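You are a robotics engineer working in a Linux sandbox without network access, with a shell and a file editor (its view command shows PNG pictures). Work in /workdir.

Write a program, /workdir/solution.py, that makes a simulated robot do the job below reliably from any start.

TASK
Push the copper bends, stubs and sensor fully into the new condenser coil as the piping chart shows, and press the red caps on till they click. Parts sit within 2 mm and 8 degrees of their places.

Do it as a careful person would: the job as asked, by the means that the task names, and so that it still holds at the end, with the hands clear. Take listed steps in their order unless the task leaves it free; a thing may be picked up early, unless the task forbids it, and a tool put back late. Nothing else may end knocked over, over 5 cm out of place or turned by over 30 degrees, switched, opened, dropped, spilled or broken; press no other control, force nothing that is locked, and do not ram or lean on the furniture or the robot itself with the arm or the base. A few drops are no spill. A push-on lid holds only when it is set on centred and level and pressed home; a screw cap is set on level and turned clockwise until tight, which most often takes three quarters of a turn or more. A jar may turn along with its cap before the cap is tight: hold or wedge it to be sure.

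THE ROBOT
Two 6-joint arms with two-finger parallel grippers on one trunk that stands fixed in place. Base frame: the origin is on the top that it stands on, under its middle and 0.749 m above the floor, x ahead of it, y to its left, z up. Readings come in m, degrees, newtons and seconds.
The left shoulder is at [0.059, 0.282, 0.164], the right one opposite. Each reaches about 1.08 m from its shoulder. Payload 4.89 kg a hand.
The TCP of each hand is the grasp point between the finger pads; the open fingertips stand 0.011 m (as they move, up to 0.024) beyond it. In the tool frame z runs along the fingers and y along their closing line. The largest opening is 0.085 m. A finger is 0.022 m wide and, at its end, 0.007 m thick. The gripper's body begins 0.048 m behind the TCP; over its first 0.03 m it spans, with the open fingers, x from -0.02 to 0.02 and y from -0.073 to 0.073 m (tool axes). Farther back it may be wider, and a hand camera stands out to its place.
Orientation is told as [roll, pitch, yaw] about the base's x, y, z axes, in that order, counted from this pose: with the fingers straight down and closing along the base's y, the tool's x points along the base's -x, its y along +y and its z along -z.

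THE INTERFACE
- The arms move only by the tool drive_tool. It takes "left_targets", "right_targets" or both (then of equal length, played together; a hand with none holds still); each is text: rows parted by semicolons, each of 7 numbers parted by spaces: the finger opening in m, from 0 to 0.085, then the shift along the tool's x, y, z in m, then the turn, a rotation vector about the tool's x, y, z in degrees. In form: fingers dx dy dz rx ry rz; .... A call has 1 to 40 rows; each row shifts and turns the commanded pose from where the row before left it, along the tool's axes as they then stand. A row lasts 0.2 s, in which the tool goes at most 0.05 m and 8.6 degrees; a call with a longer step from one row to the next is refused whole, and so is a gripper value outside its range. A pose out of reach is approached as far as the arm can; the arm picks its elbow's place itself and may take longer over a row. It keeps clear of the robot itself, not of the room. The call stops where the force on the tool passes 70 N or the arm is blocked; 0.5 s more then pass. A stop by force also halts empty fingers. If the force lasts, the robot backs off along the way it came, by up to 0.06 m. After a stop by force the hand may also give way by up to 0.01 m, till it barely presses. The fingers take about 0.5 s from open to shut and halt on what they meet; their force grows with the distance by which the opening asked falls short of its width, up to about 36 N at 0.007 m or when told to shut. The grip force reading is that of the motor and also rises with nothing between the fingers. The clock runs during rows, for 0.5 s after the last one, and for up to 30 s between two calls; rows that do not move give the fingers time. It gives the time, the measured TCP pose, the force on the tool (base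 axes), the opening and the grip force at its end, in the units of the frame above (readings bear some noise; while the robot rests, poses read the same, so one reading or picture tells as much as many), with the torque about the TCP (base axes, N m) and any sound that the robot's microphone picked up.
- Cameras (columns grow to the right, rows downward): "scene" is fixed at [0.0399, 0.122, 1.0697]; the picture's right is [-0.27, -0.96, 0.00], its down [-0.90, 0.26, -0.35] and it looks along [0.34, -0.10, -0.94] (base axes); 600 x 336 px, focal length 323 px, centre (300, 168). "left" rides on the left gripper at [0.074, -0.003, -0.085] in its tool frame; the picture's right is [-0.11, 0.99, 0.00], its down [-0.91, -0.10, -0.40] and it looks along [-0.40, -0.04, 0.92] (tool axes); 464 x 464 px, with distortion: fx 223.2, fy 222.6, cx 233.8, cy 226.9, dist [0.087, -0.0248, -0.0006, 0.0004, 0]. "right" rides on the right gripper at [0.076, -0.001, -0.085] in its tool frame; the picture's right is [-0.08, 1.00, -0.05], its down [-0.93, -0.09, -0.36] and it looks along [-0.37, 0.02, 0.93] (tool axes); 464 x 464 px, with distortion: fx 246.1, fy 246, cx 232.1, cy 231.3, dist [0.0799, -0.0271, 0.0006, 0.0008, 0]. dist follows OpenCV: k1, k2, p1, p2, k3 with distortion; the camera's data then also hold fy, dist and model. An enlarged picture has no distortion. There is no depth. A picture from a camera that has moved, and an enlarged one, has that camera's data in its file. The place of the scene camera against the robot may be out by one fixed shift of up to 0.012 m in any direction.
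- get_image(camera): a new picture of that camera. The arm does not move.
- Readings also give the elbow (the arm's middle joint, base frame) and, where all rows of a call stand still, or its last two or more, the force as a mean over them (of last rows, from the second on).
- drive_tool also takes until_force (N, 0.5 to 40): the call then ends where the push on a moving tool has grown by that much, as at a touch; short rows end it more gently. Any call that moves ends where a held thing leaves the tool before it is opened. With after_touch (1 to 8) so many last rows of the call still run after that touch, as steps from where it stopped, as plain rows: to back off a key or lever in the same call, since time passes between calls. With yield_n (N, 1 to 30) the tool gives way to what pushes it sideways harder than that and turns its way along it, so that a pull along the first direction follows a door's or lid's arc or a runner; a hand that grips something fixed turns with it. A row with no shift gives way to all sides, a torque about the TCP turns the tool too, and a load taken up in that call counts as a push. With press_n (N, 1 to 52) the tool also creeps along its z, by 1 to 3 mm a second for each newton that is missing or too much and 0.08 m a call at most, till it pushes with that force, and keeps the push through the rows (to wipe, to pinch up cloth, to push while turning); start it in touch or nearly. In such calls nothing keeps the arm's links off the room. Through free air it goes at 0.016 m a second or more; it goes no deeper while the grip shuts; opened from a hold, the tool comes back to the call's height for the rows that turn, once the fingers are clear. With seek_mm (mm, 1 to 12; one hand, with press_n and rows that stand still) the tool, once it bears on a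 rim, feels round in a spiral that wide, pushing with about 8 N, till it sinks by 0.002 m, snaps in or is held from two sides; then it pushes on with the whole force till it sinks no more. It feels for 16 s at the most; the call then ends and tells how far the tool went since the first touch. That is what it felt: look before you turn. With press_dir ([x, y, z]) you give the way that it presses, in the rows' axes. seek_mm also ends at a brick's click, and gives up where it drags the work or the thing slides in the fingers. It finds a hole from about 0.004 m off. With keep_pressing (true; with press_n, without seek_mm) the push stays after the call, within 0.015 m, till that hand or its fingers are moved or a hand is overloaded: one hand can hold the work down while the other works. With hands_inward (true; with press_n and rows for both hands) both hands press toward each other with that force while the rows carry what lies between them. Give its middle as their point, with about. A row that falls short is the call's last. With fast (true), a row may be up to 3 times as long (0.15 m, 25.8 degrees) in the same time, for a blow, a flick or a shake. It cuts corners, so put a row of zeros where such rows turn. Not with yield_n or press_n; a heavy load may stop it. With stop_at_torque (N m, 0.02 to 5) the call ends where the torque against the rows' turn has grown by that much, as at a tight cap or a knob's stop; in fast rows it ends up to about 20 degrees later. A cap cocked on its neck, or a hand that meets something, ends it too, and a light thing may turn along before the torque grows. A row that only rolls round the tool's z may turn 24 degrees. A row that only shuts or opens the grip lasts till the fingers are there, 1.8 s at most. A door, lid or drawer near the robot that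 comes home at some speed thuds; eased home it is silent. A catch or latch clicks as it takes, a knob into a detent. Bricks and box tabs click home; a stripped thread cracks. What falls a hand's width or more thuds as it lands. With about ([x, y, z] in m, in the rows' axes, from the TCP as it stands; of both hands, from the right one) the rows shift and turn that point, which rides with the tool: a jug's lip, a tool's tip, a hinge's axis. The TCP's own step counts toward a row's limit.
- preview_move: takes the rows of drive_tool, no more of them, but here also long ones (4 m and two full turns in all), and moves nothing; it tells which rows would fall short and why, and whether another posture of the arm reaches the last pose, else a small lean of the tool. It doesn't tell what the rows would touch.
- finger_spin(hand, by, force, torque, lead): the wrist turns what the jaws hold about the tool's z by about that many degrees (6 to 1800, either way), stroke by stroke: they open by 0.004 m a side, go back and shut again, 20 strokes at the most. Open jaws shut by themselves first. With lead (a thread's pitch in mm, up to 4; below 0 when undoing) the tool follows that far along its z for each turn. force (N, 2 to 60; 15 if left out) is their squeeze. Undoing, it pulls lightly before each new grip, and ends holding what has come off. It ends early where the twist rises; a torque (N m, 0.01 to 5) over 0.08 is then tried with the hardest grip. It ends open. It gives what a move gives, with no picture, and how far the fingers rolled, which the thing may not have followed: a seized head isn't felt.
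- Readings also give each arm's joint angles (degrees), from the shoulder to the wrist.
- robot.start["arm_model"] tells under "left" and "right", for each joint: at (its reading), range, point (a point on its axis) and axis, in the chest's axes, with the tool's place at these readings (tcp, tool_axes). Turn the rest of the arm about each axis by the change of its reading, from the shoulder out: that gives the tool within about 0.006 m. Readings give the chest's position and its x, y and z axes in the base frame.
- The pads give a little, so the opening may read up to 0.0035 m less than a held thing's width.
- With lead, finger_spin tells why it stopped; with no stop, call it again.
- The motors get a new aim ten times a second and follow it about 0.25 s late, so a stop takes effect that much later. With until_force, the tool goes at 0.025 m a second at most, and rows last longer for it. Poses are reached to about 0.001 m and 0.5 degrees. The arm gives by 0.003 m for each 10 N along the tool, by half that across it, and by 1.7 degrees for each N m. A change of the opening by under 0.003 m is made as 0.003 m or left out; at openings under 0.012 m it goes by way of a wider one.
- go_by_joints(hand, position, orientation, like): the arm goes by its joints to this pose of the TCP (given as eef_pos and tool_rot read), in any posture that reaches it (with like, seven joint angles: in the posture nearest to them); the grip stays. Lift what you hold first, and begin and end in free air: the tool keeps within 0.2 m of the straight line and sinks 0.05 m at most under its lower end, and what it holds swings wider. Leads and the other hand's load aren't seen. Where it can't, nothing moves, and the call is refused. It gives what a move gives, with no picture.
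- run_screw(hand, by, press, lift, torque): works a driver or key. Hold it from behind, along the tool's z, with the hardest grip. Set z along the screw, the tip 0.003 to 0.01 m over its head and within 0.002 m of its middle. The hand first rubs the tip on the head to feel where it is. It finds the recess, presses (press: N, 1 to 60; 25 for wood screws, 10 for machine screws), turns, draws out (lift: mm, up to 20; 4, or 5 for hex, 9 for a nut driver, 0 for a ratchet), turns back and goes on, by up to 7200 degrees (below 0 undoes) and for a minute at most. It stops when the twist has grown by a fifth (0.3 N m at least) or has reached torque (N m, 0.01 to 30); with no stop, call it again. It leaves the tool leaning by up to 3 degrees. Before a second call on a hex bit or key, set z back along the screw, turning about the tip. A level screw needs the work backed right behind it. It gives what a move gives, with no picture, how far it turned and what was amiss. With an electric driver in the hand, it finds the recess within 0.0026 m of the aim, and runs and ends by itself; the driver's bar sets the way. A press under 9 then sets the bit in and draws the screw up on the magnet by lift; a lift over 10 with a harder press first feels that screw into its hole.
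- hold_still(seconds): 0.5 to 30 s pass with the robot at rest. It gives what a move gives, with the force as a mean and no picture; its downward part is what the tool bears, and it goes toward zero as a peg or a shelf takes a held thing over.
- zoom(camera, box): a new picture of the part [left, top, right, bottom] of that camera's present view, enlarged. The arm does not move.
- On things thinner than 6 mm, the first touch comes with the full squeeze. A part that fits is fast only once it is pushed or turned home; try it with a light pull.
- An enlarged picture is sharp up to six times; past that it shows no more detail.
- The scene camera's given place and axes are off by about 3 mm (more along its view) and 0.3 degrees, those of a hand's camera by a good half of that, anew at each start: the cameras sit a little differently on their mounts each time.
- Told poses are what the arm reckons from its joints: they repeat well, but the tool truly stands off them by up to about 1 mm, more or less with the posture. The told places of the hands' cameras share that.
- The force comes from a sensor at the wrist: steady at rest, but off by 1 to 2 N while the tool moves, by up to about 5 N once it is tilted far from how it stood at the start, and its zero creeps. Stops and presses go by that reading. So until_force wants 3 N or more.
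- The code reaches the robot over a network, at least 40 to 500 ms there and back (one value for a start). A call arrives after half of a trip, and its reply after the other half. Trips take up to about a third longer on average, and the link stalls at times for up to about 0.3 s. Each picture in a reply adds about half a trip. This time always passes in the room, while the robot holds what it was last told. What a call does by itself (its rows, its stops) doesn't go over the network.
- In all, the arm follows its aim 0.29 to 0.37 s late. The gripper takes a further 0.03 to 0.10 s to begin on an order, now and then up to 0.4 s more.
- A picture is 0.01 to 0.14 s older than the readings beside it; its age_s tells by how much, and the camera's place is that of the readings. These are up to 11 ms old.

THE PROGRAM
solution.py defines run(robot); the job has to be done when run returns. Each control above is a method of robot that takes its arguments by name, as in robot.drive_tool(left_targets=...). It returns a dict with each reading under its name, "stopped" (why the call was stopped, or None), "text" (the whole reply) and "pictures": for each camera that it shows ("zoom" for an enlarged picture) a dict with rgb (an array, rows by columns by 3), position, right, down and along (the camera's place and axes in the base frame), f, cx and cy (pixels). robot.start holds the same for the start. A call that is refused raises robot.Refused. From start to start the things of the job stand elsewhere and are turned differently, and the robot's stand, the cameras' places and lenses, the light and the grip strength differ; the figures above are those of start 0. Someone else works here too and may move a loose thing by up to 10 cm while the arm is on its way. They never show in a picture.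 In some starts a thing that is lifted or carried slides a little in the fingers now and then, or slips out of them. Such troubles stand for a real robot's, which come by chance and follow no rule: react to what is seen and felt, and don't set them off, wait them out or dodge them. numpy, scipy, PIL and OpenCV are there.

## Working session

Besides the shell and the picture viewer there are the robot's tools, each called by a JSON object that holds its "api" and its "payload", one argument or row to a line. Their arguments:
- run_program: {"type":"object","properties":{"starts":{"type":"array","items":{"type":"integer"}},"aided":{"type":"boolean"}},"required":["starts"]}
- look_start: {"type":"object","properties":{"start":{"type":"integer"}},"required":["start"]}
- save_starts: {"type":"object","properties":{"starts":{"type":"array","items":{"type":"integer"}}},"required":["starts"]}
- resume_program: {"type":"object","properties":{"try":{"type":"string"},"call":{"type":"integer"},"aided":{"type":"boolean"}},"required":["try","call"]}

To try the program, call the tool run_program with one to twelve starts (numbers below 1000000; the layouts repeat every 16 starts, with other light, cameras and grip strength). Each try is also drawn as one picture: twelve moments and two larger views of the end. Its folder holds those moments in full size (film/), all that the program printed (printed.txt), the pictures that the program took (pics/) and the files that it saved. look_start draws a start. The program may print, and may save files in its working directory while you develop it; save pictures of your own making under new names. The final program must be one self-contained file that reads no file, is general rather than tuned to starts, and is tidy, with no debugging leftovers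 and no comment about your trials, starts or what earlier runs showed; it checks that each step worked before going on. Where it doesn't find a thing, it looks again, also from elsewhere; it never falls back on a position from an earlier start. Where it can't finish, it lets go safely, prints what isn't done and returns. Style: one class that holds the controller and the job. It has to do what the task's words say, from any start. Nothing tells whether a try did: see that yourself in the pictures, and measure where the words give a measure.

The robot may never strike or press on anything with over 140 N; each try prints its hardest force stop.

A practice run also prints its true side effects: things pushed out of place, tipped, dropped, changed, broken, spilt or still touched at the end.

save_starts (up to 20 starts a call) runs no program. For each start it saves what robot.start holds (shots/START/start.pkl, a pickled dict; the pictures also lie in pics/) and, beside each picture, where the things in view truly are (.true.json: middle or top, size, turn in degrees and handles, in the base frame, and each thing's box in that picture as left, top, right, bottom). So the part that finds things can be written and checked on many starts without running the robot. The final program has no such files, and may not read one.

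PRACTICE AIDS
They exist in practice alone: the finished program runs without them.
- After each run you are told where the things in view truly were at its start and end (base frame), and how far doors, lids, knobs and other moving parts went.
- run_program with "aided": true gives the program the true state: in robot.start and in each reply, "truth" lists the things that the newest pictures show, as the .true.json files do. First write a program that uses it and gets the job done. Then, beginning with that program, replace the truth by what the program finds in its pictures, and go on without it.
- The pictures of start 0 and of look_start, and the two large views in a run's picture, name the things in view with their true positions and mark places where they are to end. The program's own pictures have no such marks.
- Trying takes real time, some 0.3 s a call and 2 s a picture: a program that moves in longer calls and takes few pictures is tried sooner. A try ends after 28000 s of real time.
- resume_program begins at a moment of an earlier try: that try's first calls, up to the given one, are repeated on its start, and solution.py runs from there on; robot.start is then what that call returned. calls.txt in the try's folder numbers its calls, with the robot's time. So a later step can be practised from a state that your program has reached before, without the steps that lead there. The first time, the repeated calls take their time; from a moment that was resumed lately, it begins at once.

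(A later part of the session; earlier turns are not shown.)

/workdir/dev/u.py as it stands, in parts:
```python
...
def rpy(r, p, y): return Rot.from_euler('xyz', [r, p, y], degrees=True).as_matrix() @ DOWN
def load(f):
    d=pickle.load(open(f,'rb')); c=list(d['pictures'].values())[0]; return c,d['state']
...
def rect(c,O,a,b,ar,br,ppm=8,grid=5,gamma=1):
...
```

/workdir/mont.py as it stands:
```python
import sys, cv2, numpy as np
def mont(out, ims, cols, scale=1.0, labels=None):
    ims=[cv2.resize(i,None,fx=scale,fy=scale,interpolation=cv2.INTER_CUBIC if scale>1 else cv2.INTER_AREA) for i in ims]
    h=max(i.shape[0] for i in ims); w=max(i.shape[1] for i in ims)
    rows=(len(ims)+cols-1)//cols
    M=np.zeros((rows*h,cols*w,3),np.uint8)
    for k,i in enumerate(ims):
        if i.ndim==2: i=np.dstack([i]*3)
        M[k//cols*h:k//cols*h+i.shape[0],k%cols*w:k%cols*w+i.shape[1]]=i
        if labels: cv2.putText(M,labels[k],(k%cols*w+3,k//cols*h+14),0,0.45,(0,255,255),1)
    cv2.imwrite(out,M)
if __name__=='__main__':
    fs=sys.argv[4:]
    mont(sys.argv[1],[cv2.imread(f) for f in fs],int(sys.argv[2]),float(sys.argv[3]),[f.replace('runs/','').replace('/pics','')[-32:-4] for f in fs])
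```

{"api": "run_program", "payload": {
  "starts": [4,10,15,30]
}}

```text
start 4: the program ran to its end; ended at 77 s after 56 calls; force stops 0; side effects: none; picture: runs/007_start4/film.png
truly, at the start (base frame, m): short return bend middle [0.34, 0.39, 0.012], turned 124.0 degrees; short return bend middle [0.217, 0.176, -0.001], turned 99.0 degrees; short return bend middle [0.221, 0.237, 0.012], turned -62.0 degrees; short return bend middle [0.395, 0.061, 0.012], turned -9.0 degrees; short return bend middle [0.409, -0.035, 0.012], turned 88.0 degrees; short return bend middle [0.399, -0.414, 0.012], turned -131.0 degrees; short return bend middle [0.357, -0.024, 0.012], turned -75.0 degrees; short return bend middle [0.139, -0.291, 0.012], turned -130.0 degrees; tall crossover bend middle [0.355, 0.285, 0.027], turned -95.0 degrees; necked liquid stub middle [0.226, 0.408, 0.015], turned 118.0 degrees; collared gas stub middle [0.445, 0.127, 0.018], turned -36.0 degrees; tall crossover bend middle [0.304, -0.323, 0.027], turned -95.0 degrees; necked liquid stub middle [0.238, -0.443, 0.015], turned -111.0 degrees; collared gas stub middle [0.187, -0.049, 0.018], turned -29.0 degrees; blue coil sensor middle [0.359, -0.135, 0.014], turned -81.0 degrees; red dust cap middle [0.359, -0.172, 0.002], turned -64.0 degrees
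truly, at the end (base frame, m): short return bend middle [0.34, 0.39, 0.012], turned 124.0 degrees; short return bend middle [0.217, 0.176, -0.001], turned 99.0 degrees; short return bend middle [0.221, 0.237, 0.012], turned -62.0 degrees; short return bend middle [0.395, 0.061, 0.012], turned -9.0 degrees; short return bend middle [0.409, -0.035, 0.012], turned 88.0 degrees; short return bend middle [0.399, -0.414, 0.012], turned -131.0 degrees; short return bend middle [0.357, -0.024, 0.012], turned -75.0 degrees; short return bend middle [0.139, -0.291, 0.012], turned -130.0 degrees; tall crossover bend middle [0.355, 0.285, 0.027], turned -95.0 degrees; necked liquid stub middle [0.226, 0.408, 0.015], turned 118.0 degrees; collared gas stub middle [0.445, 0.127, 0.018], turned -36.0 degrees; tall crossover bend middle [0.304, -0.323, 0.027], turned -95.0 degrees; collared gas stub middle [0.187, -0.049, 0.018], turned -29.0 degrees; blue coil sensor middle [0.359, -0.135, 0.014], turned -81.0 degrees; red dust cap middle [0.359, -0.172, 0.002], turned -64.0 degrees; red dust cap middle [0.45, -0.245, 0.002], turned -27.0 degrees
[0.5498, -0.3208, 0.3398] [0.0, 0.0, 0.0] [-4.1, -1.4, 0.0, 92.4, 91.0, 90.0, -4.1]
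[0.5507, -0.1187, 0.34] [-0.1, 0.0, 0.0] [18.1, 9.2, 0.0, 81.0, 90.2, 90.1, 18.1]
[0.3193, -0.1209, 0.34] [0.0, -0.1, 0.0] [29.3, -16.3, 0.0, 104.9, 88.6, 90.0, 29.4]
[0.3402, -0.3203, 0.3398] [0.1, 0.0, 0.0] [-7.2, -31.6, 0.0, 113.4, 81.8, 89.9, -7.2]
[0.3402, -0.5397, 0.3397] [0.1, 0.0, 0.0] [-49.2, -30.3, 0.0, 112.8, 82.4, 90.0, -49.2]
[0.5508, -0.5398, 0.3398] [0.0, 0.1, 0.0] [-29.1, -0.6, 0.0, 91.7, 91.0, 90.1, -29.0]
[0.5503, 0.2799, 0.3401] [0.0, 0.0, 0.0] [0.7, 0.0, 0.0, 90.9, 90.9, 90.0, 0.7]
[0.5495, 0.079, 0.3408] [0.0, 0.0, 0.0] [21.9, 12.1, 0.0, 77.3, 89.5, 90.0, 21.9]
[0.3206, 0.0812, 0.34] [-0.1, -0.1, 0.0] [34.2, -11.7, 0.0, 101.4, 89.8, 90.0, 34.2]
[0.3401, 0.2801, 0.34] [-0.1, 0.0, 0.0] [1.1, -29.1, 0.0, 112.2, 83.1, 89.9, 1.1]
[0.3395, 0.4602, 0.3408] [0.1, 0.0, 0.0] [-36.4, -34.0, 0.0, 114.3, 80.3, 90.1, -36.5]
[0.5499, 0.4598, 0.3389] [0.2, 0.1, 0.0] [-20.4, -2.5, 0.0, 93.6, 91.1, 90.2, -20.4]
[0.33, -0.1202, 0.2194] [-0.2, 0.0, -110.1] [28.5, -12.7, 0.0, 120.0, 107.2, 89.8, 138.6]
[0.3289, -0.1204, 0.22] [-0.1, 0.0, -0.1] [28.7, -12.8, 0.0, 120.1, 107.2, 90.1, 28.8]
[0.3303, -0.1202, 0.2196] [0.0, 0.1, 110.1] [28.6, -12.7, 0.0, 120.1, 107.4, 90.1, -81.5]
  again [0.3303, -0.1202, 0.2196] [0.0, 0.1, 110.1]
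  again [0.3302, -0.12, 0.2202] [0.0, 0.1, 110.1]
  again [0.33, -0.1196, 0.2201] [0.0, -0.4, 109.5]
[0.3308, -0.021, 0.2195] [0.1, -0.4, -110.1] [43.3, 3.7, 0.0, 105.2, 109.2, 89.7, -66.8]
[0.33, -0.0199, 0.2192] [0.3, 0.2, -0.1] [43.4, 3.9, 0.0, 104.9, 108.4, 90.1, 43.4]
[0.3301, -0.02, 0.2207] [0.0, -0.1, 109.9] [43.4, 3.7, 0.0, 104.9, 108.5, 90.0, 153.3]
  again [0.33, -0.0199, 0.2207] [0.0, 0.4, 110.4]
  again [0.3302, -0.02, 0.2194] [0.0, -0.1, 109.9]
  again [0.3301, -0.0199, 0.2206] [0.0, -0.1, 109.9]
real 51.57797574996948

start 10: the program ran to its end; ended at 89 s after 56 calls; force stops 0; side effects: none; picture: runs/007_start10/film.png
truly, at the start (base frame, m): short return bend middle [0.451, 0.279, 0.014], turned 93.0 degrees; short return bend middle [0.508, 0.159, 0.014], turned -53.0 degrees; short return bend middle [0.351, 0.272, 0.014], turned -65.0 degrees; short return bend middle [0.422, -0.036, 0.014], turned -13.0 degrees; short return bend middle [0.228, -0.192, 0.014], turned -154.0 degrees; short return bend middle [0.455, -0.209, 0.014], turned -118.0 degrees; short return bend middle [0.384, -0.295, 0.001], turned 84.0 degrees; tall crossover bend middle [0.394, 0.162, 0.03], turned -94.0 degrees; necked liquid stub middle [0.414, 0.256, 0.017], turned -122.0 degrees; collared gas stub middle [0.465, 0.03, 0.02], turned -80.0 degrees; tall crossover bend middle [0.348, -0.453, 0.03], turned -94.0 degrees; necked liquid stub middle [0.427, -0.281, 0.017], turned 42.0 degrees; collared gas stub middle [0.319, -0.572, 0.02], turned 23.0 degrees; red dust cap middle [0.221, -0.271, 0.004], turned 121.0 degrees; red dust cap middle [0.443, -0.14, 0.004], turned -54.0 degrees; piping chart middle [0.582, -0.109, 0.128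], turned -93.0 degrees
truly, at the end (base frame, m): short return bend middle [0.451, 0.279, 0.014], turned 93.0 degrees; short return bend middle [0.508, 0.159, 0.014], turned -53.0 degrees; short return bend middle [0.351, 0.272, 0.014], turned -65.0 degrees; short return bend middle [0.422, -0.036, 0.014], turned -13.0 degrees; short return bend middle [0.228, -0.192, 0.014], turned -154.0 degrees; short return bend middle [0.455, -0.209, 0.014], turned -118.0 degrees; short return bend middle [0.384, -0.295, 0.001], turned 84.0 degrees; tall crossover bend middle [0.394, 0.162, 0.03], turned -94.0 degrees; collared gas stub middle [0.465, 0.03, 0.02], turned -80.0 degrees; tall crossover bend middle [0.348, -0.453, 0.03], turned -94.0 degrees; necked liquid stub middle [0.427, -0.281, 0.017], turned 42.0 degrees; collared gas stub middle [0.319, -0.572, 0.02], turned 23.0 degrees; blue coil sensor middle [0.225, -0.042, 0.016], turned 146.0 degrees; red dust cap middle [0.221, -0.271, 0.004], turned 121.0 degrees; red dust cap middle [0.443, -0.14, 0.004], turned -54.0 degrees; black test plug middle [0.435, 0.349, 0.002], turned 79.0 degrees
[0.5503, -0.3204, 0.3397] [0.0, 0.0, 0.0] [-4.0, -1.3, 0.0, 92.4, 91.1, 90.0, -4.0]
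[0.5491, -0.1192, 0.3405] [0.0, 0.0, 0.0] [18.1, 9.0, 0.0, 81.2, 90.1, 90.0, 18.1]
[0.3198, -0.1204, 0.3401] [0.0, -0.1, 0.0] [29.3, -16.2, 0.0, 104.8, 88.6, 90.0, 29.3]
[0.3402, -0.3193, 0.3399] [0.1, 0.0, 0.0] [-7.1, -31.5, 0.0, 113.4, 81.9, 89.9, -7.1]
[0.3404, -0.5405, 0.3403] [0.1, 0.0, 0.0] [-49.4, -30.3, 0.0, 112.7, 82.4, 89.9, -49.4]
[0.5501, -0.5393, 0.3397] [0.0, 0.0, 0.0] [-29.1, -0.8, 0.0, 91.8, 91.0, 90.0, -29.1]
[0.5499, 0.2796, 0.3401] [0.0, 0.0, 0.0] [0.7, 0.0, 0.0, 91.0, 90.9, 90.0, 0.7]
[0.55, 0.0807, 0.34] [0.0, 0.0, 0.0] [21.7, 12.1, 0.0, 77.6, 89.6, 90.0, 21.7]
[0.32, 0.0804, 0.3413] [0.0, -0.1, 0.0] [34.3, -11.7, 0.0, 101.3, 89.7, 90.0, 34.3]
[0.34, 0.2794, 0.3389] [-0.1, 0.0, 0.0] [1.3, -29.0, 0.0, 112.4, 83.3, 89.9, 1.2]
[0.3401, 0.4601, 0.3405] [-0.1, 0.0, 0.0] [-36.5, -33.9, 0.0, 114.2, 80.2, 89.9, -36.5]
[0.5503, 0.4599, 0.3395] [0.0, 0.1, -0.1] [-20.5, -2.5, 0.0, 93.5, 91.0, 90.0, -20.5]
[0.3304, -0.1198, 0.2195] [-0.4, -0.2, -110.1] [28.6, -12.5, 0.0, 119.8, 106.9, 89.9, 138.7]
[0.3302, -0.1198, 0.2191] [-0.1, 0.0, -0.2] [28.7, -12.6, 0.0, 120.0, 107.4, 90.1, 28.9]
[0.3298, -0.1195, 0.2206] [-0.3, 0.3, 110.2] [28.9, -12.8, 0.0, 120.0, 107.5, 90.3, -81.3]
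  again [0.3299, -0.1196, 0.2205] [0.0, -0.1, 110.1]
  again [0.3302, -0.1206, 0.2196] [0.1, -0.1, 110.1]
  again [0.3303, -0.1208, 0.22] [0.0, -0.1, 110.1]
[0.3304, -0.0206, 0.2205] [0.2, -0.2, -109.9] [43.4, 3.6, 0.0, 105.1, 109.1, 89.9, -66.6]
[0.3303, -0.0207, 0.2202] [0.1, -0.1, -0.3] [43.5, 3.8, 0.0, 104.9, 108.7, 90.1, 43.2]
[0.3298, -0.0198, 0.2209] [0.2, -0.1, 110.1] [43.4, 3.7, 0.0, 104.9, 108.4, 89.9, 153.5]
  again [0.33, -0.0199, 0.2199] [0.2, -0.1, 110.0]
  again [0.3299, -0.0199, 0.2198] [-0.2, 0.2, 110.0]
  again [0.3299, -0.0199, 0.2198] [-0.2, 0.2, 110.0]
real 55.95565152168274

start 15: the program ran to its end; ended at 82 s after 56 calls; force stops 0; side effects: none; picture: runs/007_start15/film.png
truly, at the start (base frame, m): short return bend middle [0.2, 0.138, 0.017], turned 37.0 degrees; short return bend middle [0.459, 0.2, 0.017], turned -146.0 degrees; short return bend middle [0.206, 0.429, 0.017], turned 18.0 degrees; short return bend middle [0.495, 0.267, 0.017], turned -148.0 degrees; short return bend middle [0.308, -0.419, 0.017], turned 37.0 degrees; short return bend middle [0.373, -0.423, 0.017], turned 155.0 degrees; short return bend middle [0.563, -0.36, 0.017], turned -179.0 degrees; tall crossover bend middle [0.346, 0.32, 0.033], turned -84.0 degrees; necked liquid stub middle [0.229, 0.211, 0.02], turned 156.0 degrees; collared gas stub middle [0.209, 0.277, 0.023], turned 172.0 degrees; tall crossover bend middle [0.414, -0.286, 0.033], turned -84.0 degrees; necked liquid stub middle [0.445, -0.382, 0.02], turned -38.0 degrees; collared gas stub middle [0.459, -0.037, 0.023], turned -59.0 degrees; blue coil sensor middle [0.491, 0.128, 0.019], turned 26.0 degrees; red dust cap middle [0.252, 0.03, 0.006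], turned 109.0 degrees; red dust cap middle [0.436, 0.011, 0.006], turned -62.0 degrees
truly, at the end (base frame, m): short return bend middle [0.2, 0.138, 0.017], turned 37.0 degrees; short return bend middle [0.459, 0.2, 0.017], turned -146.0 degrees; short return bend middle [0.206, 0.429, 0.017], turned 18.0 degrees; short return bend middle [0.495, 0.267, 0.017], turned -148.0 degrees; short return bend middle [0.308, -0.419, 0.017], turned 37.0 degrees; short return bend middle [0.373, -0.423, 0.017], turned 155.0 degrees; short return bend middle [0.563, -0.36, 0.017], turned -179.0 degrees; tall crossover bend middle [0.346, 0.32, 0.033], turned -84.0 degrees; necked liquid stub middle [0.229, 0.211, 0.02], turned 156.0 degrees; collared gas stub middle [0.209, 0.277, 0.023], turned 172.0 degrees; tall crossover bend middle [0.414, -0.286, 0.033], turned -84.0 degrees; necked liquid stub middle [0.445, -0.382, 0.02], turned -38.0 degrees; collared gas stub middle [0.459, -0.037, 0.023], turned -59.0 degrees; blue coil sensor middle [0.491, 0.128, 0.019], turned 26.0 degrees; red dust cap middle [0.252, 0.03, 0.006], turned 109.0 degrees; red dust cap middle [0.436, 0.011, 0.006], turned -62.0 degrees
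[0.5498, -0.3204, 0.3408] [0.0, 0.0, 0.0] [-4.0, -1.4, 0.0, 92.3, 90.9, 90.0, -4.1]
[0.5493, -0.1198, 0.3389] [0.0, 0.0, 0.0] [18.0, 9.0, 0.0, 81.4, 90.4, 90.0, 18.0]
[0.3205, -0.1201, 0.3406] [0.0, 0.0, 0.0] [29.3, -16.1, 0.0, 104.6, 88.5, 90.0, 29.3]
[0.3403, -0.3194, 0.3401] [0.1, 0.0, 0.0] [-7.1, -31.5, 0.0, 113.3, 81.8, 89.9, -7.1]
[0.3398, -0.5403, 0.3403] [0.1, 0.0, 0.0] [-49.4, -30.4, 0.0, 112.8, 82.4, 89.9, -49.5]
[0.55, -0.5394, 0.3395] [0.0, 0.1, 0.0] [-29.1, -0.8, 0.0, 91.9, 91.0, 90.0, -29.1]
[0.5499, 0.2798, 0.3398] [0.0, 0.1, 0.0] [0.7, 0.0, 0.0, 91.0, 91.0, 90.0, 0.7]
[0.55, 0.0793, 0.3393] [0.0, 0.1, 0.0] [21.8, 12.2, 0.0, 77.5, 89.6, 90.0, 21.8]
[0.32, 0.0807, 0.339] [0.2, -0.4, 0.0] [34.5, -11.7, 0.0, 101.6, 90.1, 90.4, 34.6]
[0.3402, 0.2802, 0.3397] [0.0, 0.0, 0.0] [1.2, -29.0, 0.0, 112.2, 83.2, 90.0, 1.2]
[0.3397, 0.4595, 0.3403] [0.0, -0.1, 0.0] [-36.4, -34.1, 0.0, 114.3, 80.3, 90.0, -36.4]
[0.5508, 0.4597, 0.3393] [0.1, 0.0, -0.1] [-20.4, -2.5, 0.0, 93.5, 91.1, 90.1, -20.4]
[0.3301, -0.1192, 0.2205] [0.0, 0.1, -110.1] [28.7, -12.7, 0.0, 119.9, 107.2, 89.9, 138.8]
[0.33, -0.1203, 0.2209] [0.1, 0.1, 0.2] [28.5, -12.8, 0.0, 119.9, 107.1, 89.9, 28.3]
[0.33, -0.1203, 0.2193] [0.2, 0.1, 110.0] [28.6, -12.6, 0.0, 120.0, 107.2, 90.0, -81.4]
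  again [0.3299, -0.1204, 0.2199] [-0.3, 0.0, 109.9]
  again [0.3301, -0.1203, 0.2198] [0.2, 0.1, 109.9]
  again [0.3295, -0.1194, 0.2201] [0.2, 0.1, 109.9]
[0.3308, -0.0213, 0.2205] [0.0, -0.4, -109.9] [43.3, 3.8, 0.0, 105.0, 108.9, 89.6, -66.6]
[0.3297, -0.0199, 0.2205] [0.1, -0.4, -0.2] [43.6, 3.6, 0.0, 105.2, 109.0, 90.3, 43.4]
[0.3297, -0.02, 0.2202] [0.2, -0.2, 110.0] [43.4, 3.8, 0.0, 104.9, 108.5, 89.9, 153.4]
  again [0.3297, -0.0199, 0.2202] [0.1, 0.3, 110.0]
  again [0.3305, -0.0193, 0.2197] [0.1, 0.3, 110.0]
  again [0.3297, -0.0198, 0.22] [-0.3, -0.3, 110.0]
real 50.942381143569946

start 30: the program ran to its end; ended at 104 s after 56 calls; force stops 1, the hardest at 82 N; side effects: none; picture: runs/007_start30/film.png
truly, at the start (base frame, m): short return bend middle [0.387, 0.22, 0.016], turned 128.0 degrees; short return bend middle [0.115, 0.06, 0.016], turned 5.0 degrees; short return bend middle [0.423, 0.039, 0.016], turned 126.0 degrees; short return bend middle [0.358, -0.019, 0.016], turned -120.0 degrees; short return bend middle [0.398, -0.407, 0.016], turned -80.0 degrees; short return bend middle [0.443, -0.557, 0.016], turned -91.0 degrees; short return bend middle [0.384, -0.093, 0.016], turned 124.0 degrees; short return bend middle [0.289, -0.584, 0.016], turned 19.0 degrees; tall crossover bend middle [0.261, 0.145, 0.032], turned -87.0 degrees; necked liquid stub middle [0.395, 0.109, 0.019], turned -167.0 degrees; collared gas stub middle [0.131, -0.037, 0.022], turned -107.0 degrees; tall crossover bend middle [0.296, -0.464, 0.032], turned -87.0 degrees; necked liquid stub middle [0.329, -0.344, 0.019], turned -6.0 degrees; red dust cap middle [0.335, -0.124, 0.005], turned -26.0 degrees; red dust cap middle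 [0.341, -0.183, 0.005], turned 14.0 degrees; piping chart middle [0.521, -0.203, 0.126], turned -85.0 degrees
truly, at the end (base frame, m): short return bend middle [0.387, 0.22, 0.016], turned 128.0 degrees; short return bend middle [0.115, 0.06, 0.016], turned 5.0 degrees; short return bend middle [0.423, 0.039, 0.016], turned 126.0 degrees; short return bend middle [0.358, -0.019, 0.016], turned -120.0 degrees; short return bend middle [0.398, -0.407, 0.016], turned -80.0 degrees; short return bend middle [0.443, -0.557, 0.016], turned -91.0 degrees; short return bend middle [0.384, -0.093, 0.016], turned 124.0 degrees; short return bend middle [0.289, -0.584, 0.016], turned 19.0 degrees; tall crossover bend middle [0.261, 0.145, 0.032], turned -87.0 degrees; necked liquid stub middle [0.395, 0.109, 0.019], turned -167.0 degrees; collared gas stub middle [0.131, -0.037, 0.022], turned -107.0 degrees; necked liquid stub middle [0.329, -0.344, 0.019], turned -6.0 degrees; collared gas stub middle [0.279, -0.211, 0.03], turned 134.0 degrees; blue coil sensor middle [0.285, 0.039, 0.018], turned 121.0 degrees; red dust cap middle [0.335, -0.124, 0.005], turned -26.0 degrees; red dust cap middle [0.341, -0.183, 0.005], turned 14.0 degrees
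[0.55, -0.3204, 0.3405] [0.1, 0.0, -0.1] [-4.1, -1.4, 0.0, 92.3, 91.0, 89.9, -4.0]
[0.549, -0.1197, 0.3389] [-0.2, 0.1, 0.4] [18.1, 9.0, 0.0, 81.3, 90.2, 90.1, 17.7]
[0.3199, -0.1191, 0.3401] [0.0, -0.1, -0.1] [29.5, -16.1, 0.0, 104.6, 88.6, 90.1, 29.7]
[0.3394, -0.3202, 0.3402] [0.0, -0.1, -0.1] [-7.2, -31.7, 0.0, 113.5, 81.8, 90.0, -7.1]
[0.3402, -0.5408, 0.3403] [0.1, 0.3, -0.1] [-49.2, -30.1, 0.0, 112.6, 82.2, 90.1, -49.2]
[0.5506, -0.5383, 0.3399] [-0.2, -0.3, -0.1] [-28.9, -0.9, 0.0, 92.0, 91.5, 90.1, -28.9]
[0.5501, 0.2791, 0.3399] [0.0, -0.2, 0.1] [0.8, -0.1, 0.0, 91.2, 91.3, 90.0, 0.9]
[0.5497, 0.0806, 0.341] [0.0, 0.0, 0.0] [21.7, 12.0, 0.0, 77.5, 89.5, 90.0, 21.7]
[0.3204, 0.0808, 0.3401] [0.0, 0.0, 0.0] [34.2, -11.7, 0.0, 101.4, 89.8, 90.0, 34.3]
[0.3397, 0.2793, 0.3406] [0.0, 0.2, 0.0] [1.4, -28.8, 0.0, 112.0, 82.9, 90.0, 1.3]
[0.3408, 0.4604, 0.3398] [0.1, 0.2, 0.0] [-36.2, -33.7, 0.0, 114.2, 80.4, 90.2, -36.2]
STOP stopped in row 6 (left hand): the force on the tool passed its limit at 82 N (the readings are from after the stop); the commanded pose is now the measured one
[0.5393, 0.4585, 0.3399] [-0.1, 0.0, 0.1] [-20.8, -4.1, 0.0, 94.9, 90.8, 89.9, -20.7]
[0.3302, -0.1193, 0.2204] [-0.4, 0.1, -109.7] [28.4, -12.6, 0.0, 119.8, 107.0, 89.6, 138.1]
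[0.3303, -0.1202, 0.22] [-0.2, 0.0, -0.1] [28.7, -12.6, 0.0, 119.9, 107.2, 90.1, 28.7]
[0.3301, -0.1202, 0.2205] [-0.2, -0.1, 109.8] [28.5, -12.9, 0.0, 120.1, 107.5, 89.9, -81.3]
  again [0.3297, -0.1192, 0.2194] [0.3, -0.1, 110.3]
  again [0.3301, -0.1202, 0.2205] [-0.2, -0.1, 109.8]
  again [0.3302, -0.12, 0.2193] [0.3, 0.4, 109.8]
[0.3308, -0.0203, 0.2201] [-0.1, 0.0, -110.1] [43.4, 3.8, 0.0, 104.9, 108.6, 89.9, -66.7]
[0.3295, -0.0191, 0.2205] [-0.2, -0.1, -0.1] [43.4, 3.4, 0.0, 105.3, 108.9, 89.9, 43.3]
[0.3299, -0.0206, 0.2201] [-0.1, 0.0, 109.9] [43.5, 3.7, 0.0, 105.0, 108.8, 90.1, 153.4]
  again [0.3299, -0.0206, 0.2202] [-0.1, 0.0, 109.8]
  again [0.3296, -0.0196, 0.2203] [0.4, 0.0, 110.3]
  again [0.3306, -0.0194, 0.22] [-0.1, 0.0, 110.3]
real 64.61110949516296
```

```bash
cd /workdir; P=runs/007_start30/pics; L=($(ls $P/*.png | tail -n +4)); echo ${#L[@]}; python3 mont.py pics/m.png 4 1 ${L[@]:0:12}
```

```text
22
```

View /workdir/pics/m.png

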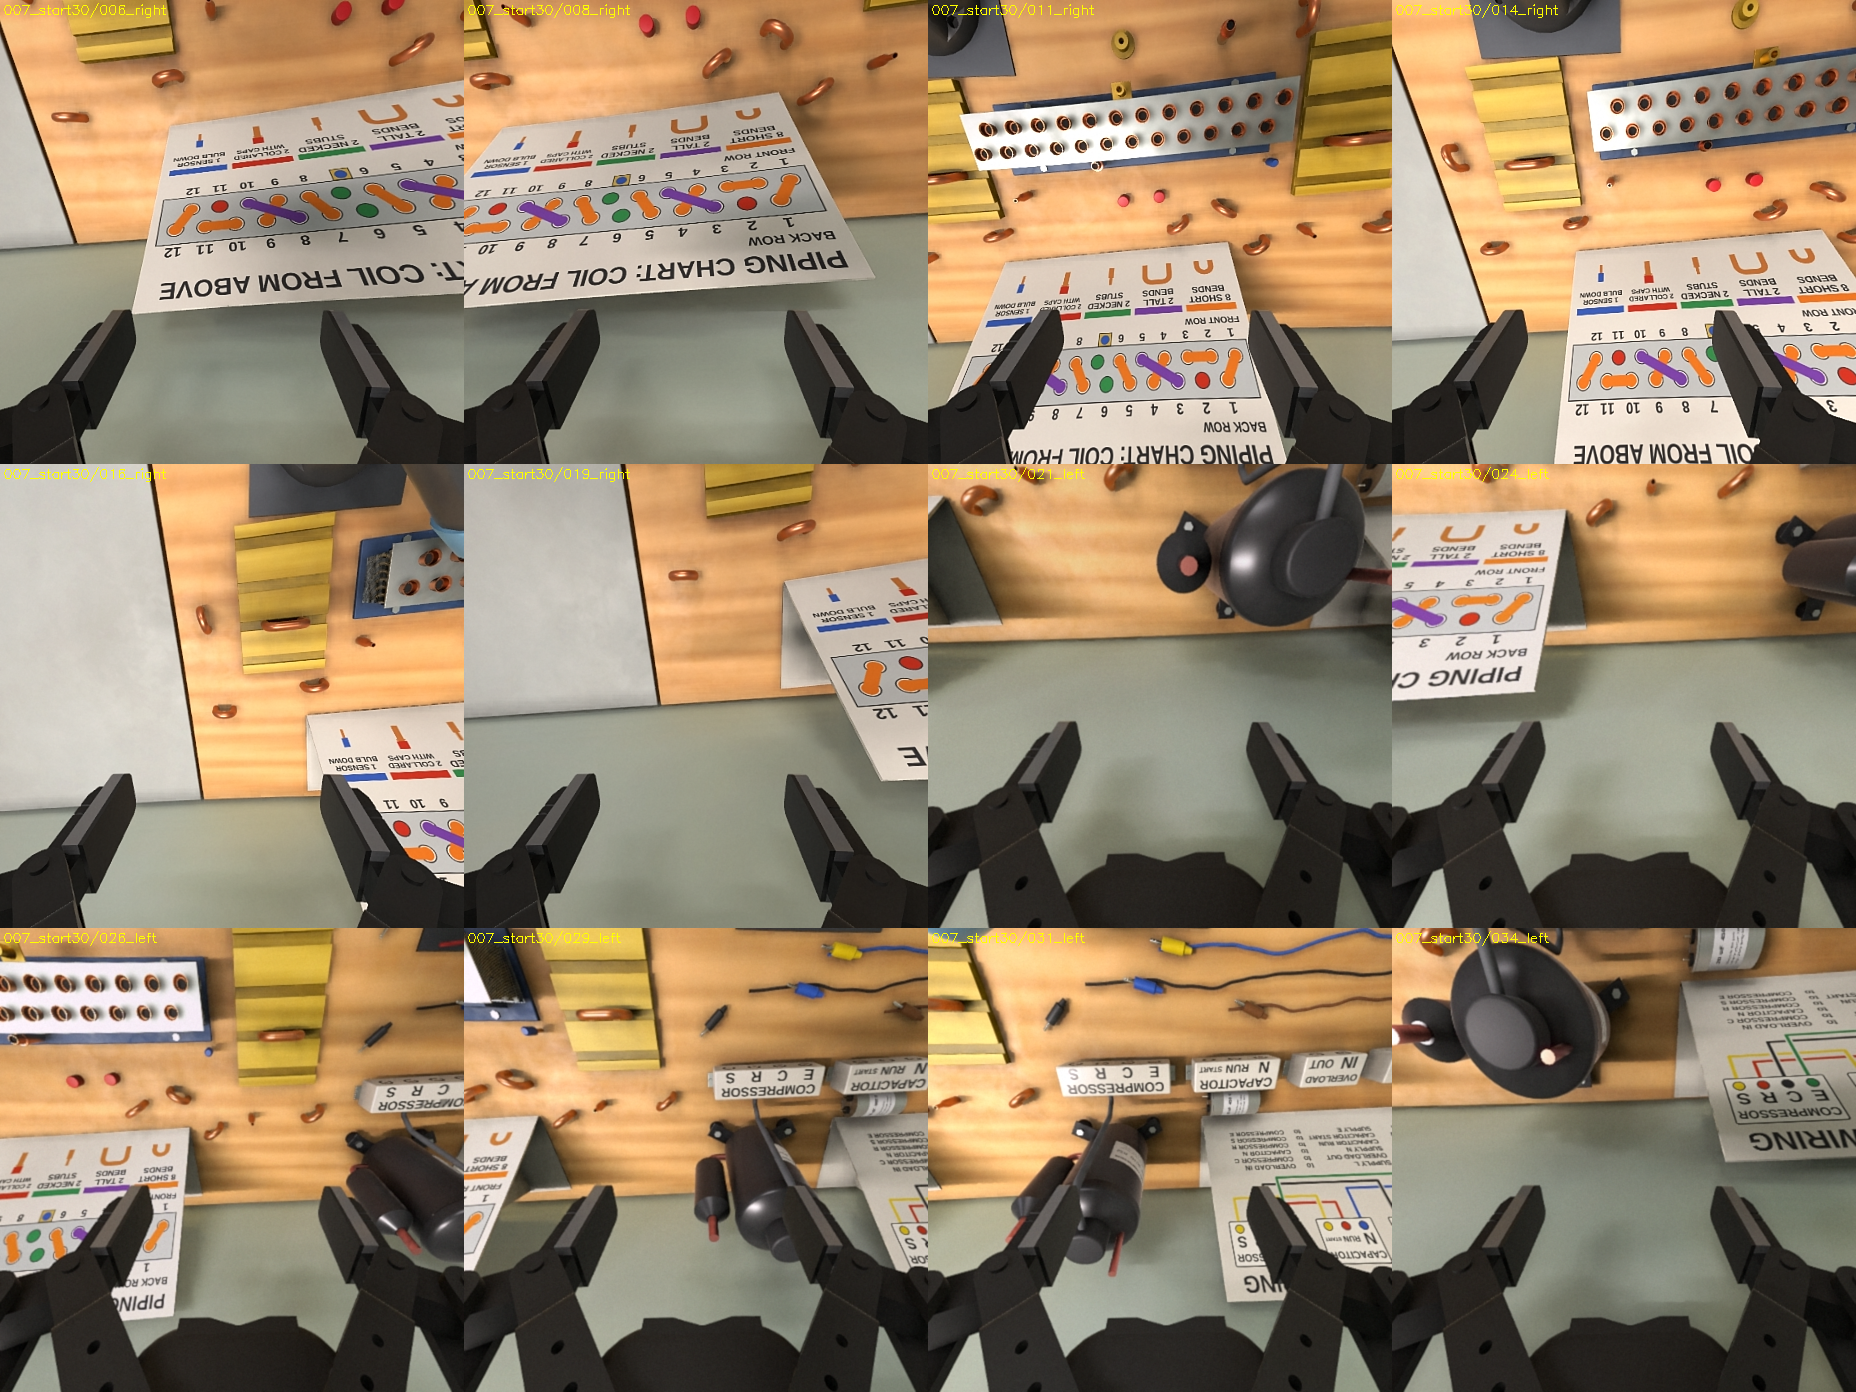

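```bash
cd /workdir; F=""; for s in 4 10 15; do L=($(ls runs/007_start$s/pics/*.png | tail -n +4)); F="$F ${L[3]} ${L[9]} ${L[14]} ${L[17]}"; done; python3 mont.py pics/m.png 4 1 $F
```

```text
(no output)
```

View /workdir/pics/m.png

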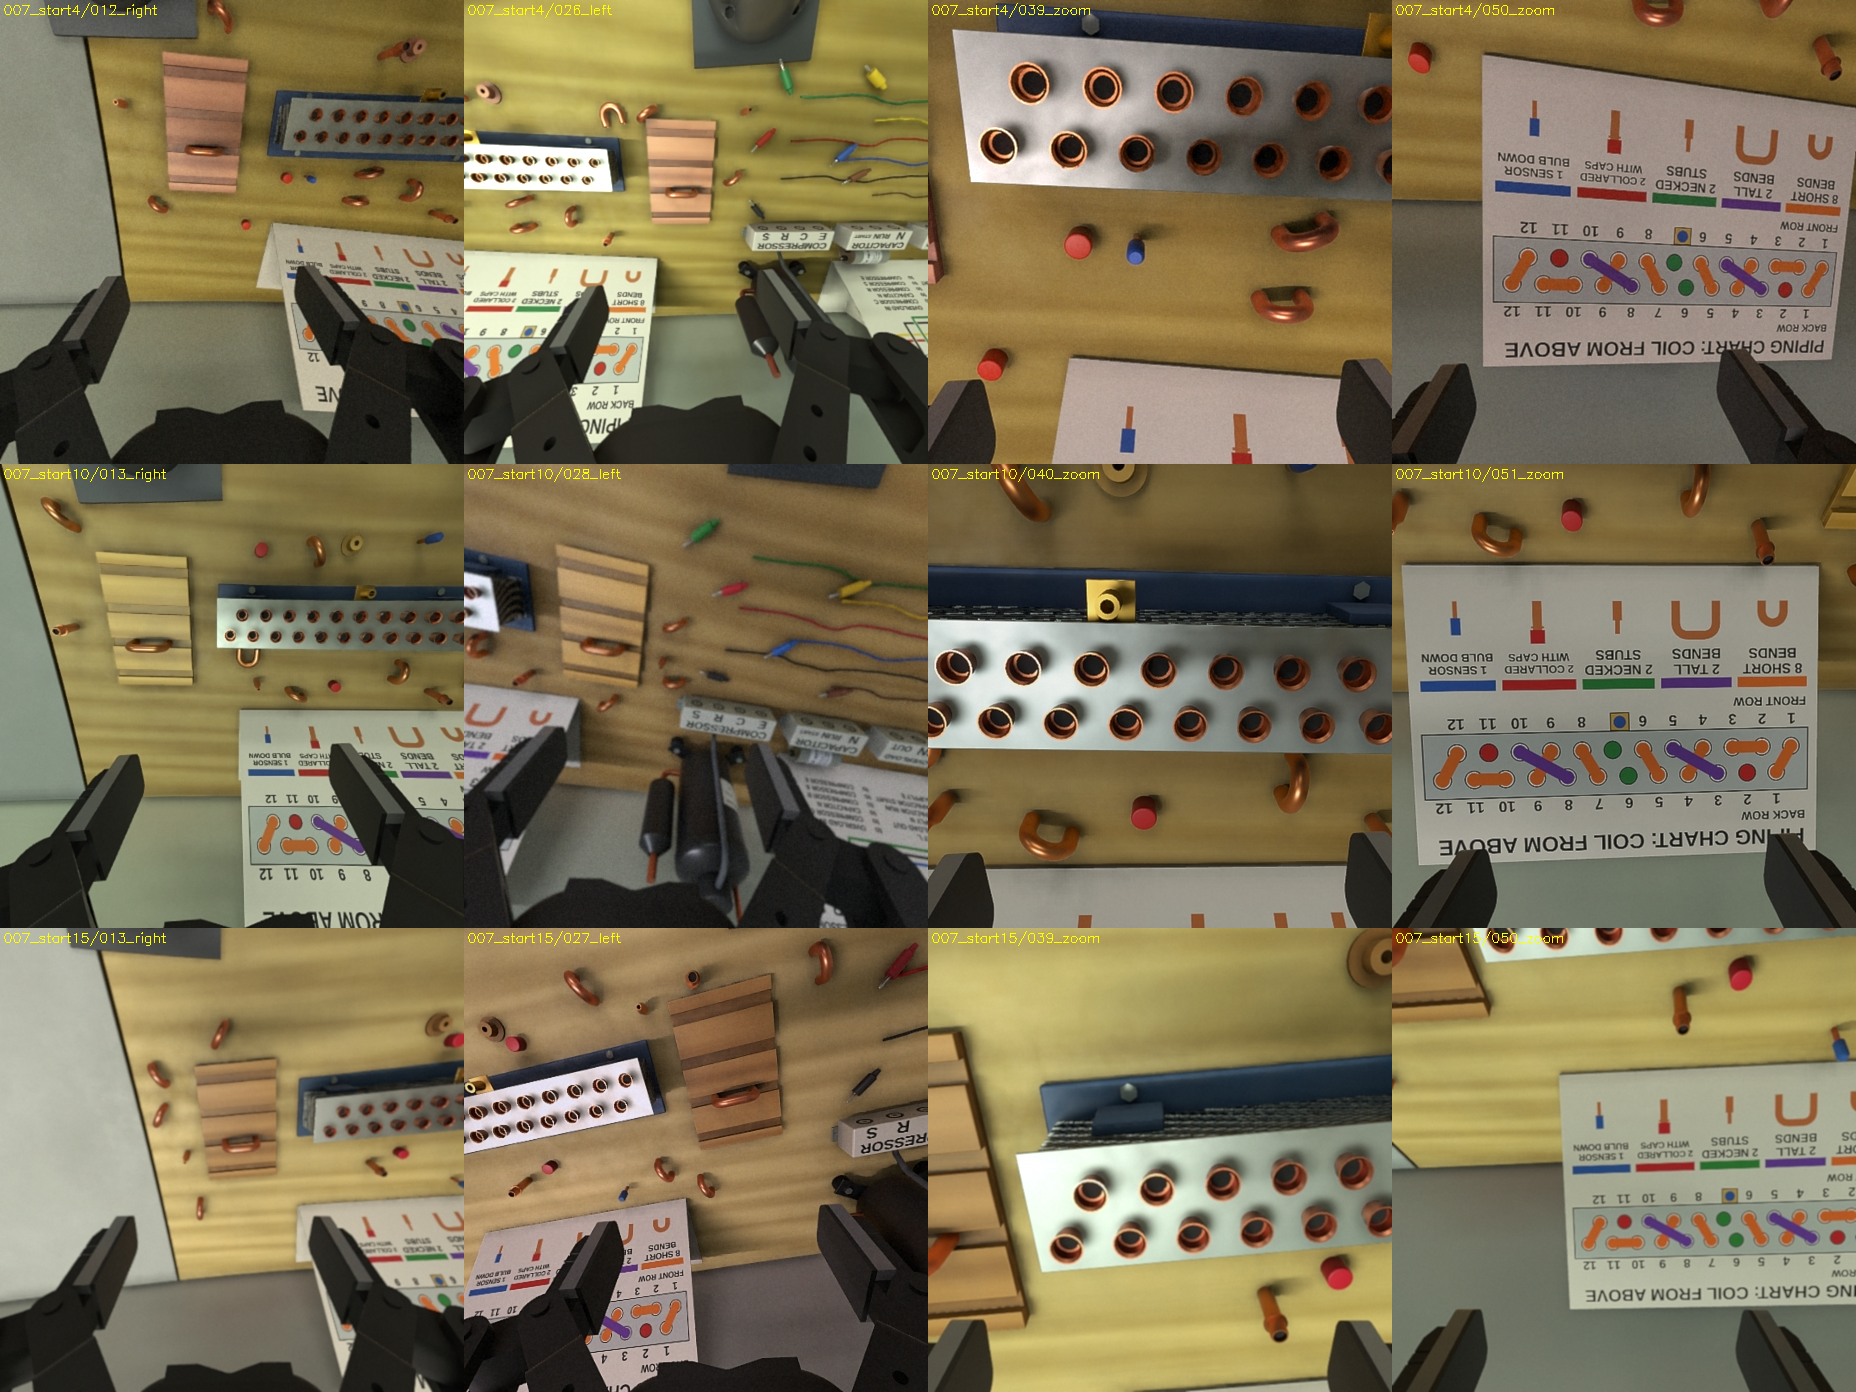

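```bash
cd /workdir; python3 - <<'E'
import sys; sys.path.insert(0,'dev')
from u import *
np.set_printoptions(precision=3,suppress=True,linewidth=200)
A=[];S=[]
for i in range(56):
    d=pickle.load(open(f'shots/{i}/start.pkl','rb'))
    for h in('left','right'):
        c=d['pictures'][h]; R=rpy(*d[h+'_tool_rot']); p=np.array(d[h+'_eef_pos'])
        A.append([*(R.T@(c['position']-p)),*(R.T@c['along']),(R.T@c['right'])[0],c['f'],*c.get('dist',np.zeros(5))[:2],*c['rgb'].shape[:2]])
        S.append([*np.abs(p),*d[h+'_tool_rot']])
        if c.get('model')!='radial': print(i,h,c.get('model'),c.get('dist'))
A=np.array(A);print(A.min(0));print(A.max(0)); S=np.array(S);print(S.min(0),S.max(0))
ims=[]
for s in (4,10,15,30):
    fs=sorted(glob.glob(f'runs/007_start{s}/*.pkl'))
    for k in (3,9,14):
        c,st=load(fs[k]); L=np.log(cv2.GaussianBlur(c['rgb'].astype(np.float32),(0,0),0.8)+8)
        a=L[...,0]-L[...,1]
        ims.append(cv2.applyColorMap(np.clip(a*300,0,255).astype(np.uint8)[:340],cv2.COLORMAP_TURBO))
mont('pics/m.png',ims,3)
E
```

```text
[  0.072  -0.006  -0.087  -0.507  -0.068   0.86   -0.112 197.4     0.05   -0.051 464.    464.   ]
[  0.084   0.007  -0.08   -0.349   0.07    0.936   0.106 276.1     0.1     0.015 464.    464.   ]
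[ 0.159  0.016  0.272 -0.1   -0.3   -0.2  ] [0.663 0.799 0.382 0.2   0.2   0.2  ]
```

View /workdir/pics/m.png

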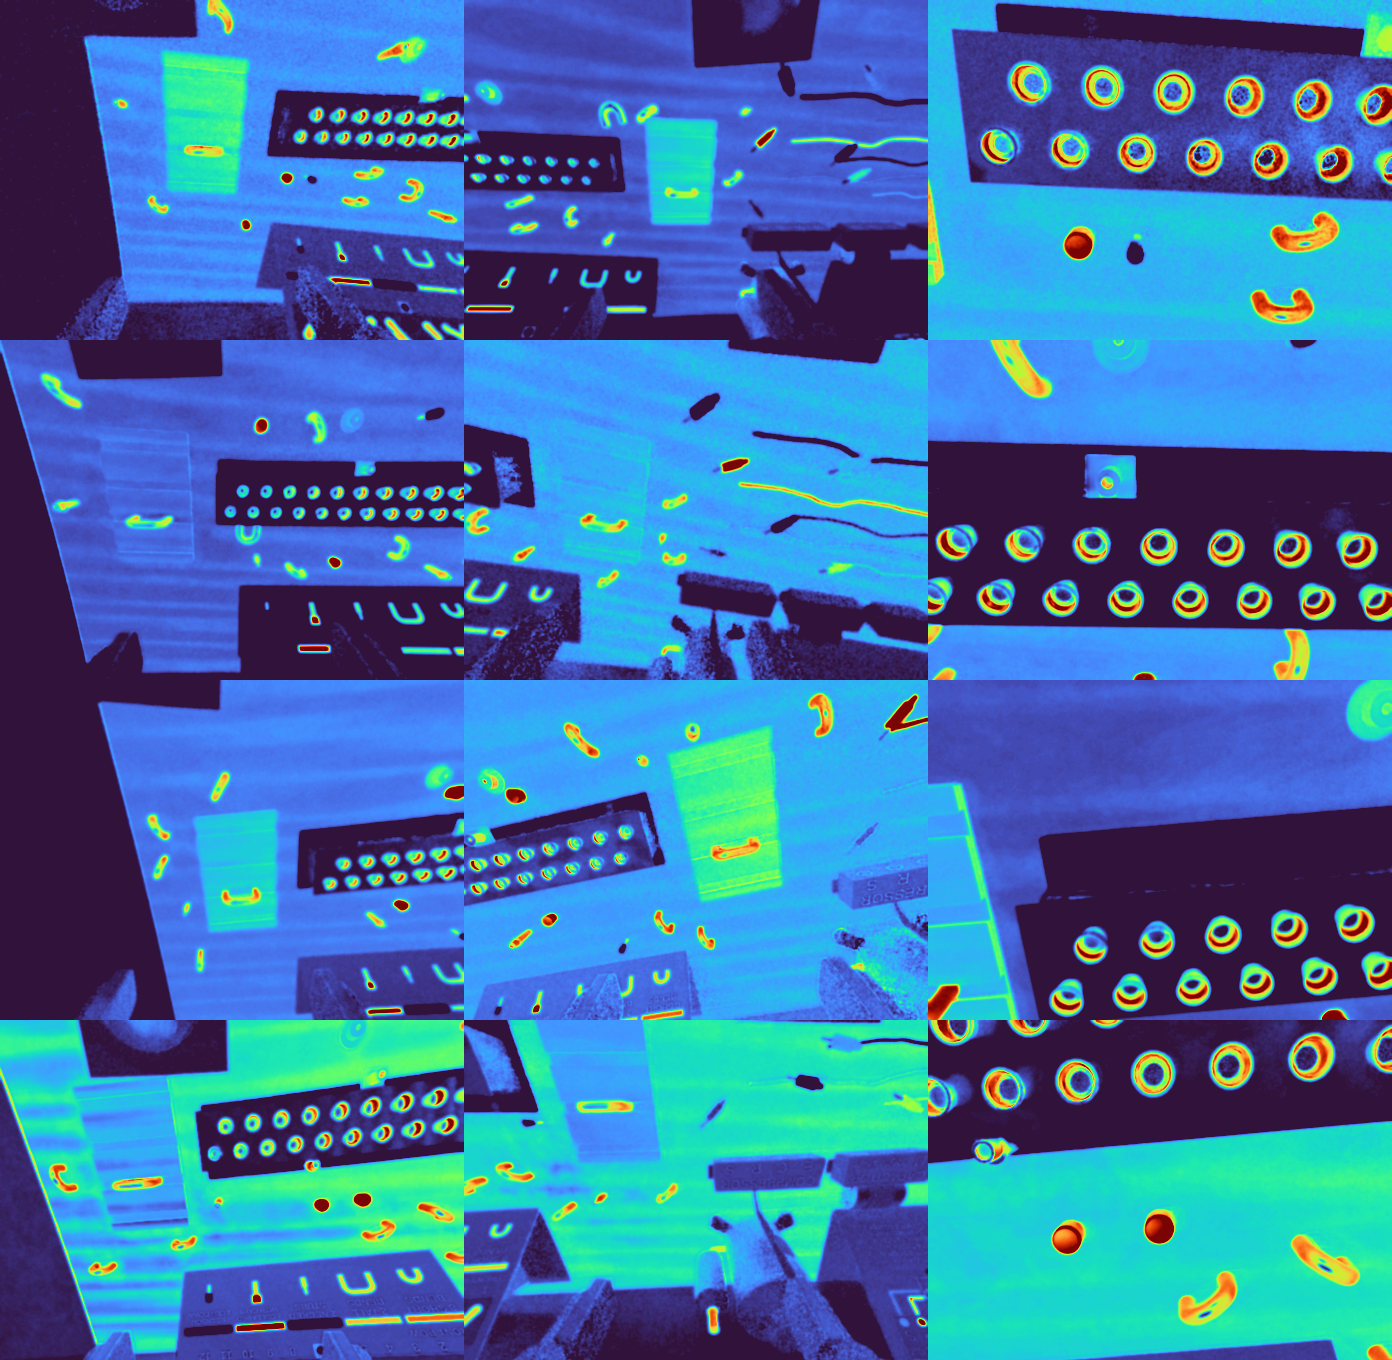

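```bash
cd /workdir; python3 - <<'E'
import sys; sys.path.insert(0,'dev')
from u import *
np.set_printoptions(precision=4,suppress=True,linewidth=200)
fs=sorted(glob.glob('runs/003_start0/*.pkl'))
def ray(c,u):
    d=c['right']*(u[0]-c['cx'])/c['f']+c['down']*(u[1]-c['cy'])/c['f']+c['along']; return d/np.linalg.norm(d)
def tri(obs):
    A=np.zeros((3,3));b=np.zeros(3)
    for c,u in obs:
        d=ray(c,u);M=np.eye(3)-np.outer(d,d);A+=M;b+=M@c['position']
    return np.linalg.solve(A,b)
c1,_=load(fs[3]);c2,_=load(fs[8])
f1=lambda x,y:((x-1560)/1.3,y/1.3); f2=lambda x,y:((x-1560)/1.3,(y-603)/1.3)
print('well',tri([(c1,f1(1976,152)),(c2,f2(1936,890))]))
print('F7',tri([(c1,f1(1950,274)),(c2,f2(1902,972))]))
print('F8',tri([(c1,f1(1826,281)),(c2,f2(1783,980))]))
print('F9',tri([(c1,f1(1702,288)),(c2,f2(1661,989))]))
print('B8',tri([(c1,f1(1775,391)),(c2,f2(1739,1034))]))
print('plate corner',tri([(c1,f1(1921,117)),(c2,f2(1879,805))]),tri([(c1,f1(2008,113)),(c2,f2(1975,799))]))
yaw=np.radians(-3); ex=np.array([np.cos(yaw),np.sin(yaw),0]); ey=np.array([-np.sin(yaw),np.cos(yaw),0])
O=tri([(c1,f1(1826,281)),(c2,f2(1783,980))])
mont('pics/m.png',[rect(c1,O,-ey,-ex,(-60,60),(-50,50)),rect(c2,O,-ey,[0,0,-1],(-60,60),(-20,80))],2)
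E
```

```text
well [ 0.2764 -0.0104  0.0828]
F7 [ 0.3045 -0.0188  0.0866]
F8 [ 0.3037 -0.0504  0.0861]
F9 [ 0.3029 -0.0821  0.0859]
B8 [ 0.3305 -0.0667  0.0859]
plate corner [ 0.2662 -0.0216  0.0629] [0.267  0.0017 0.063 ]
```

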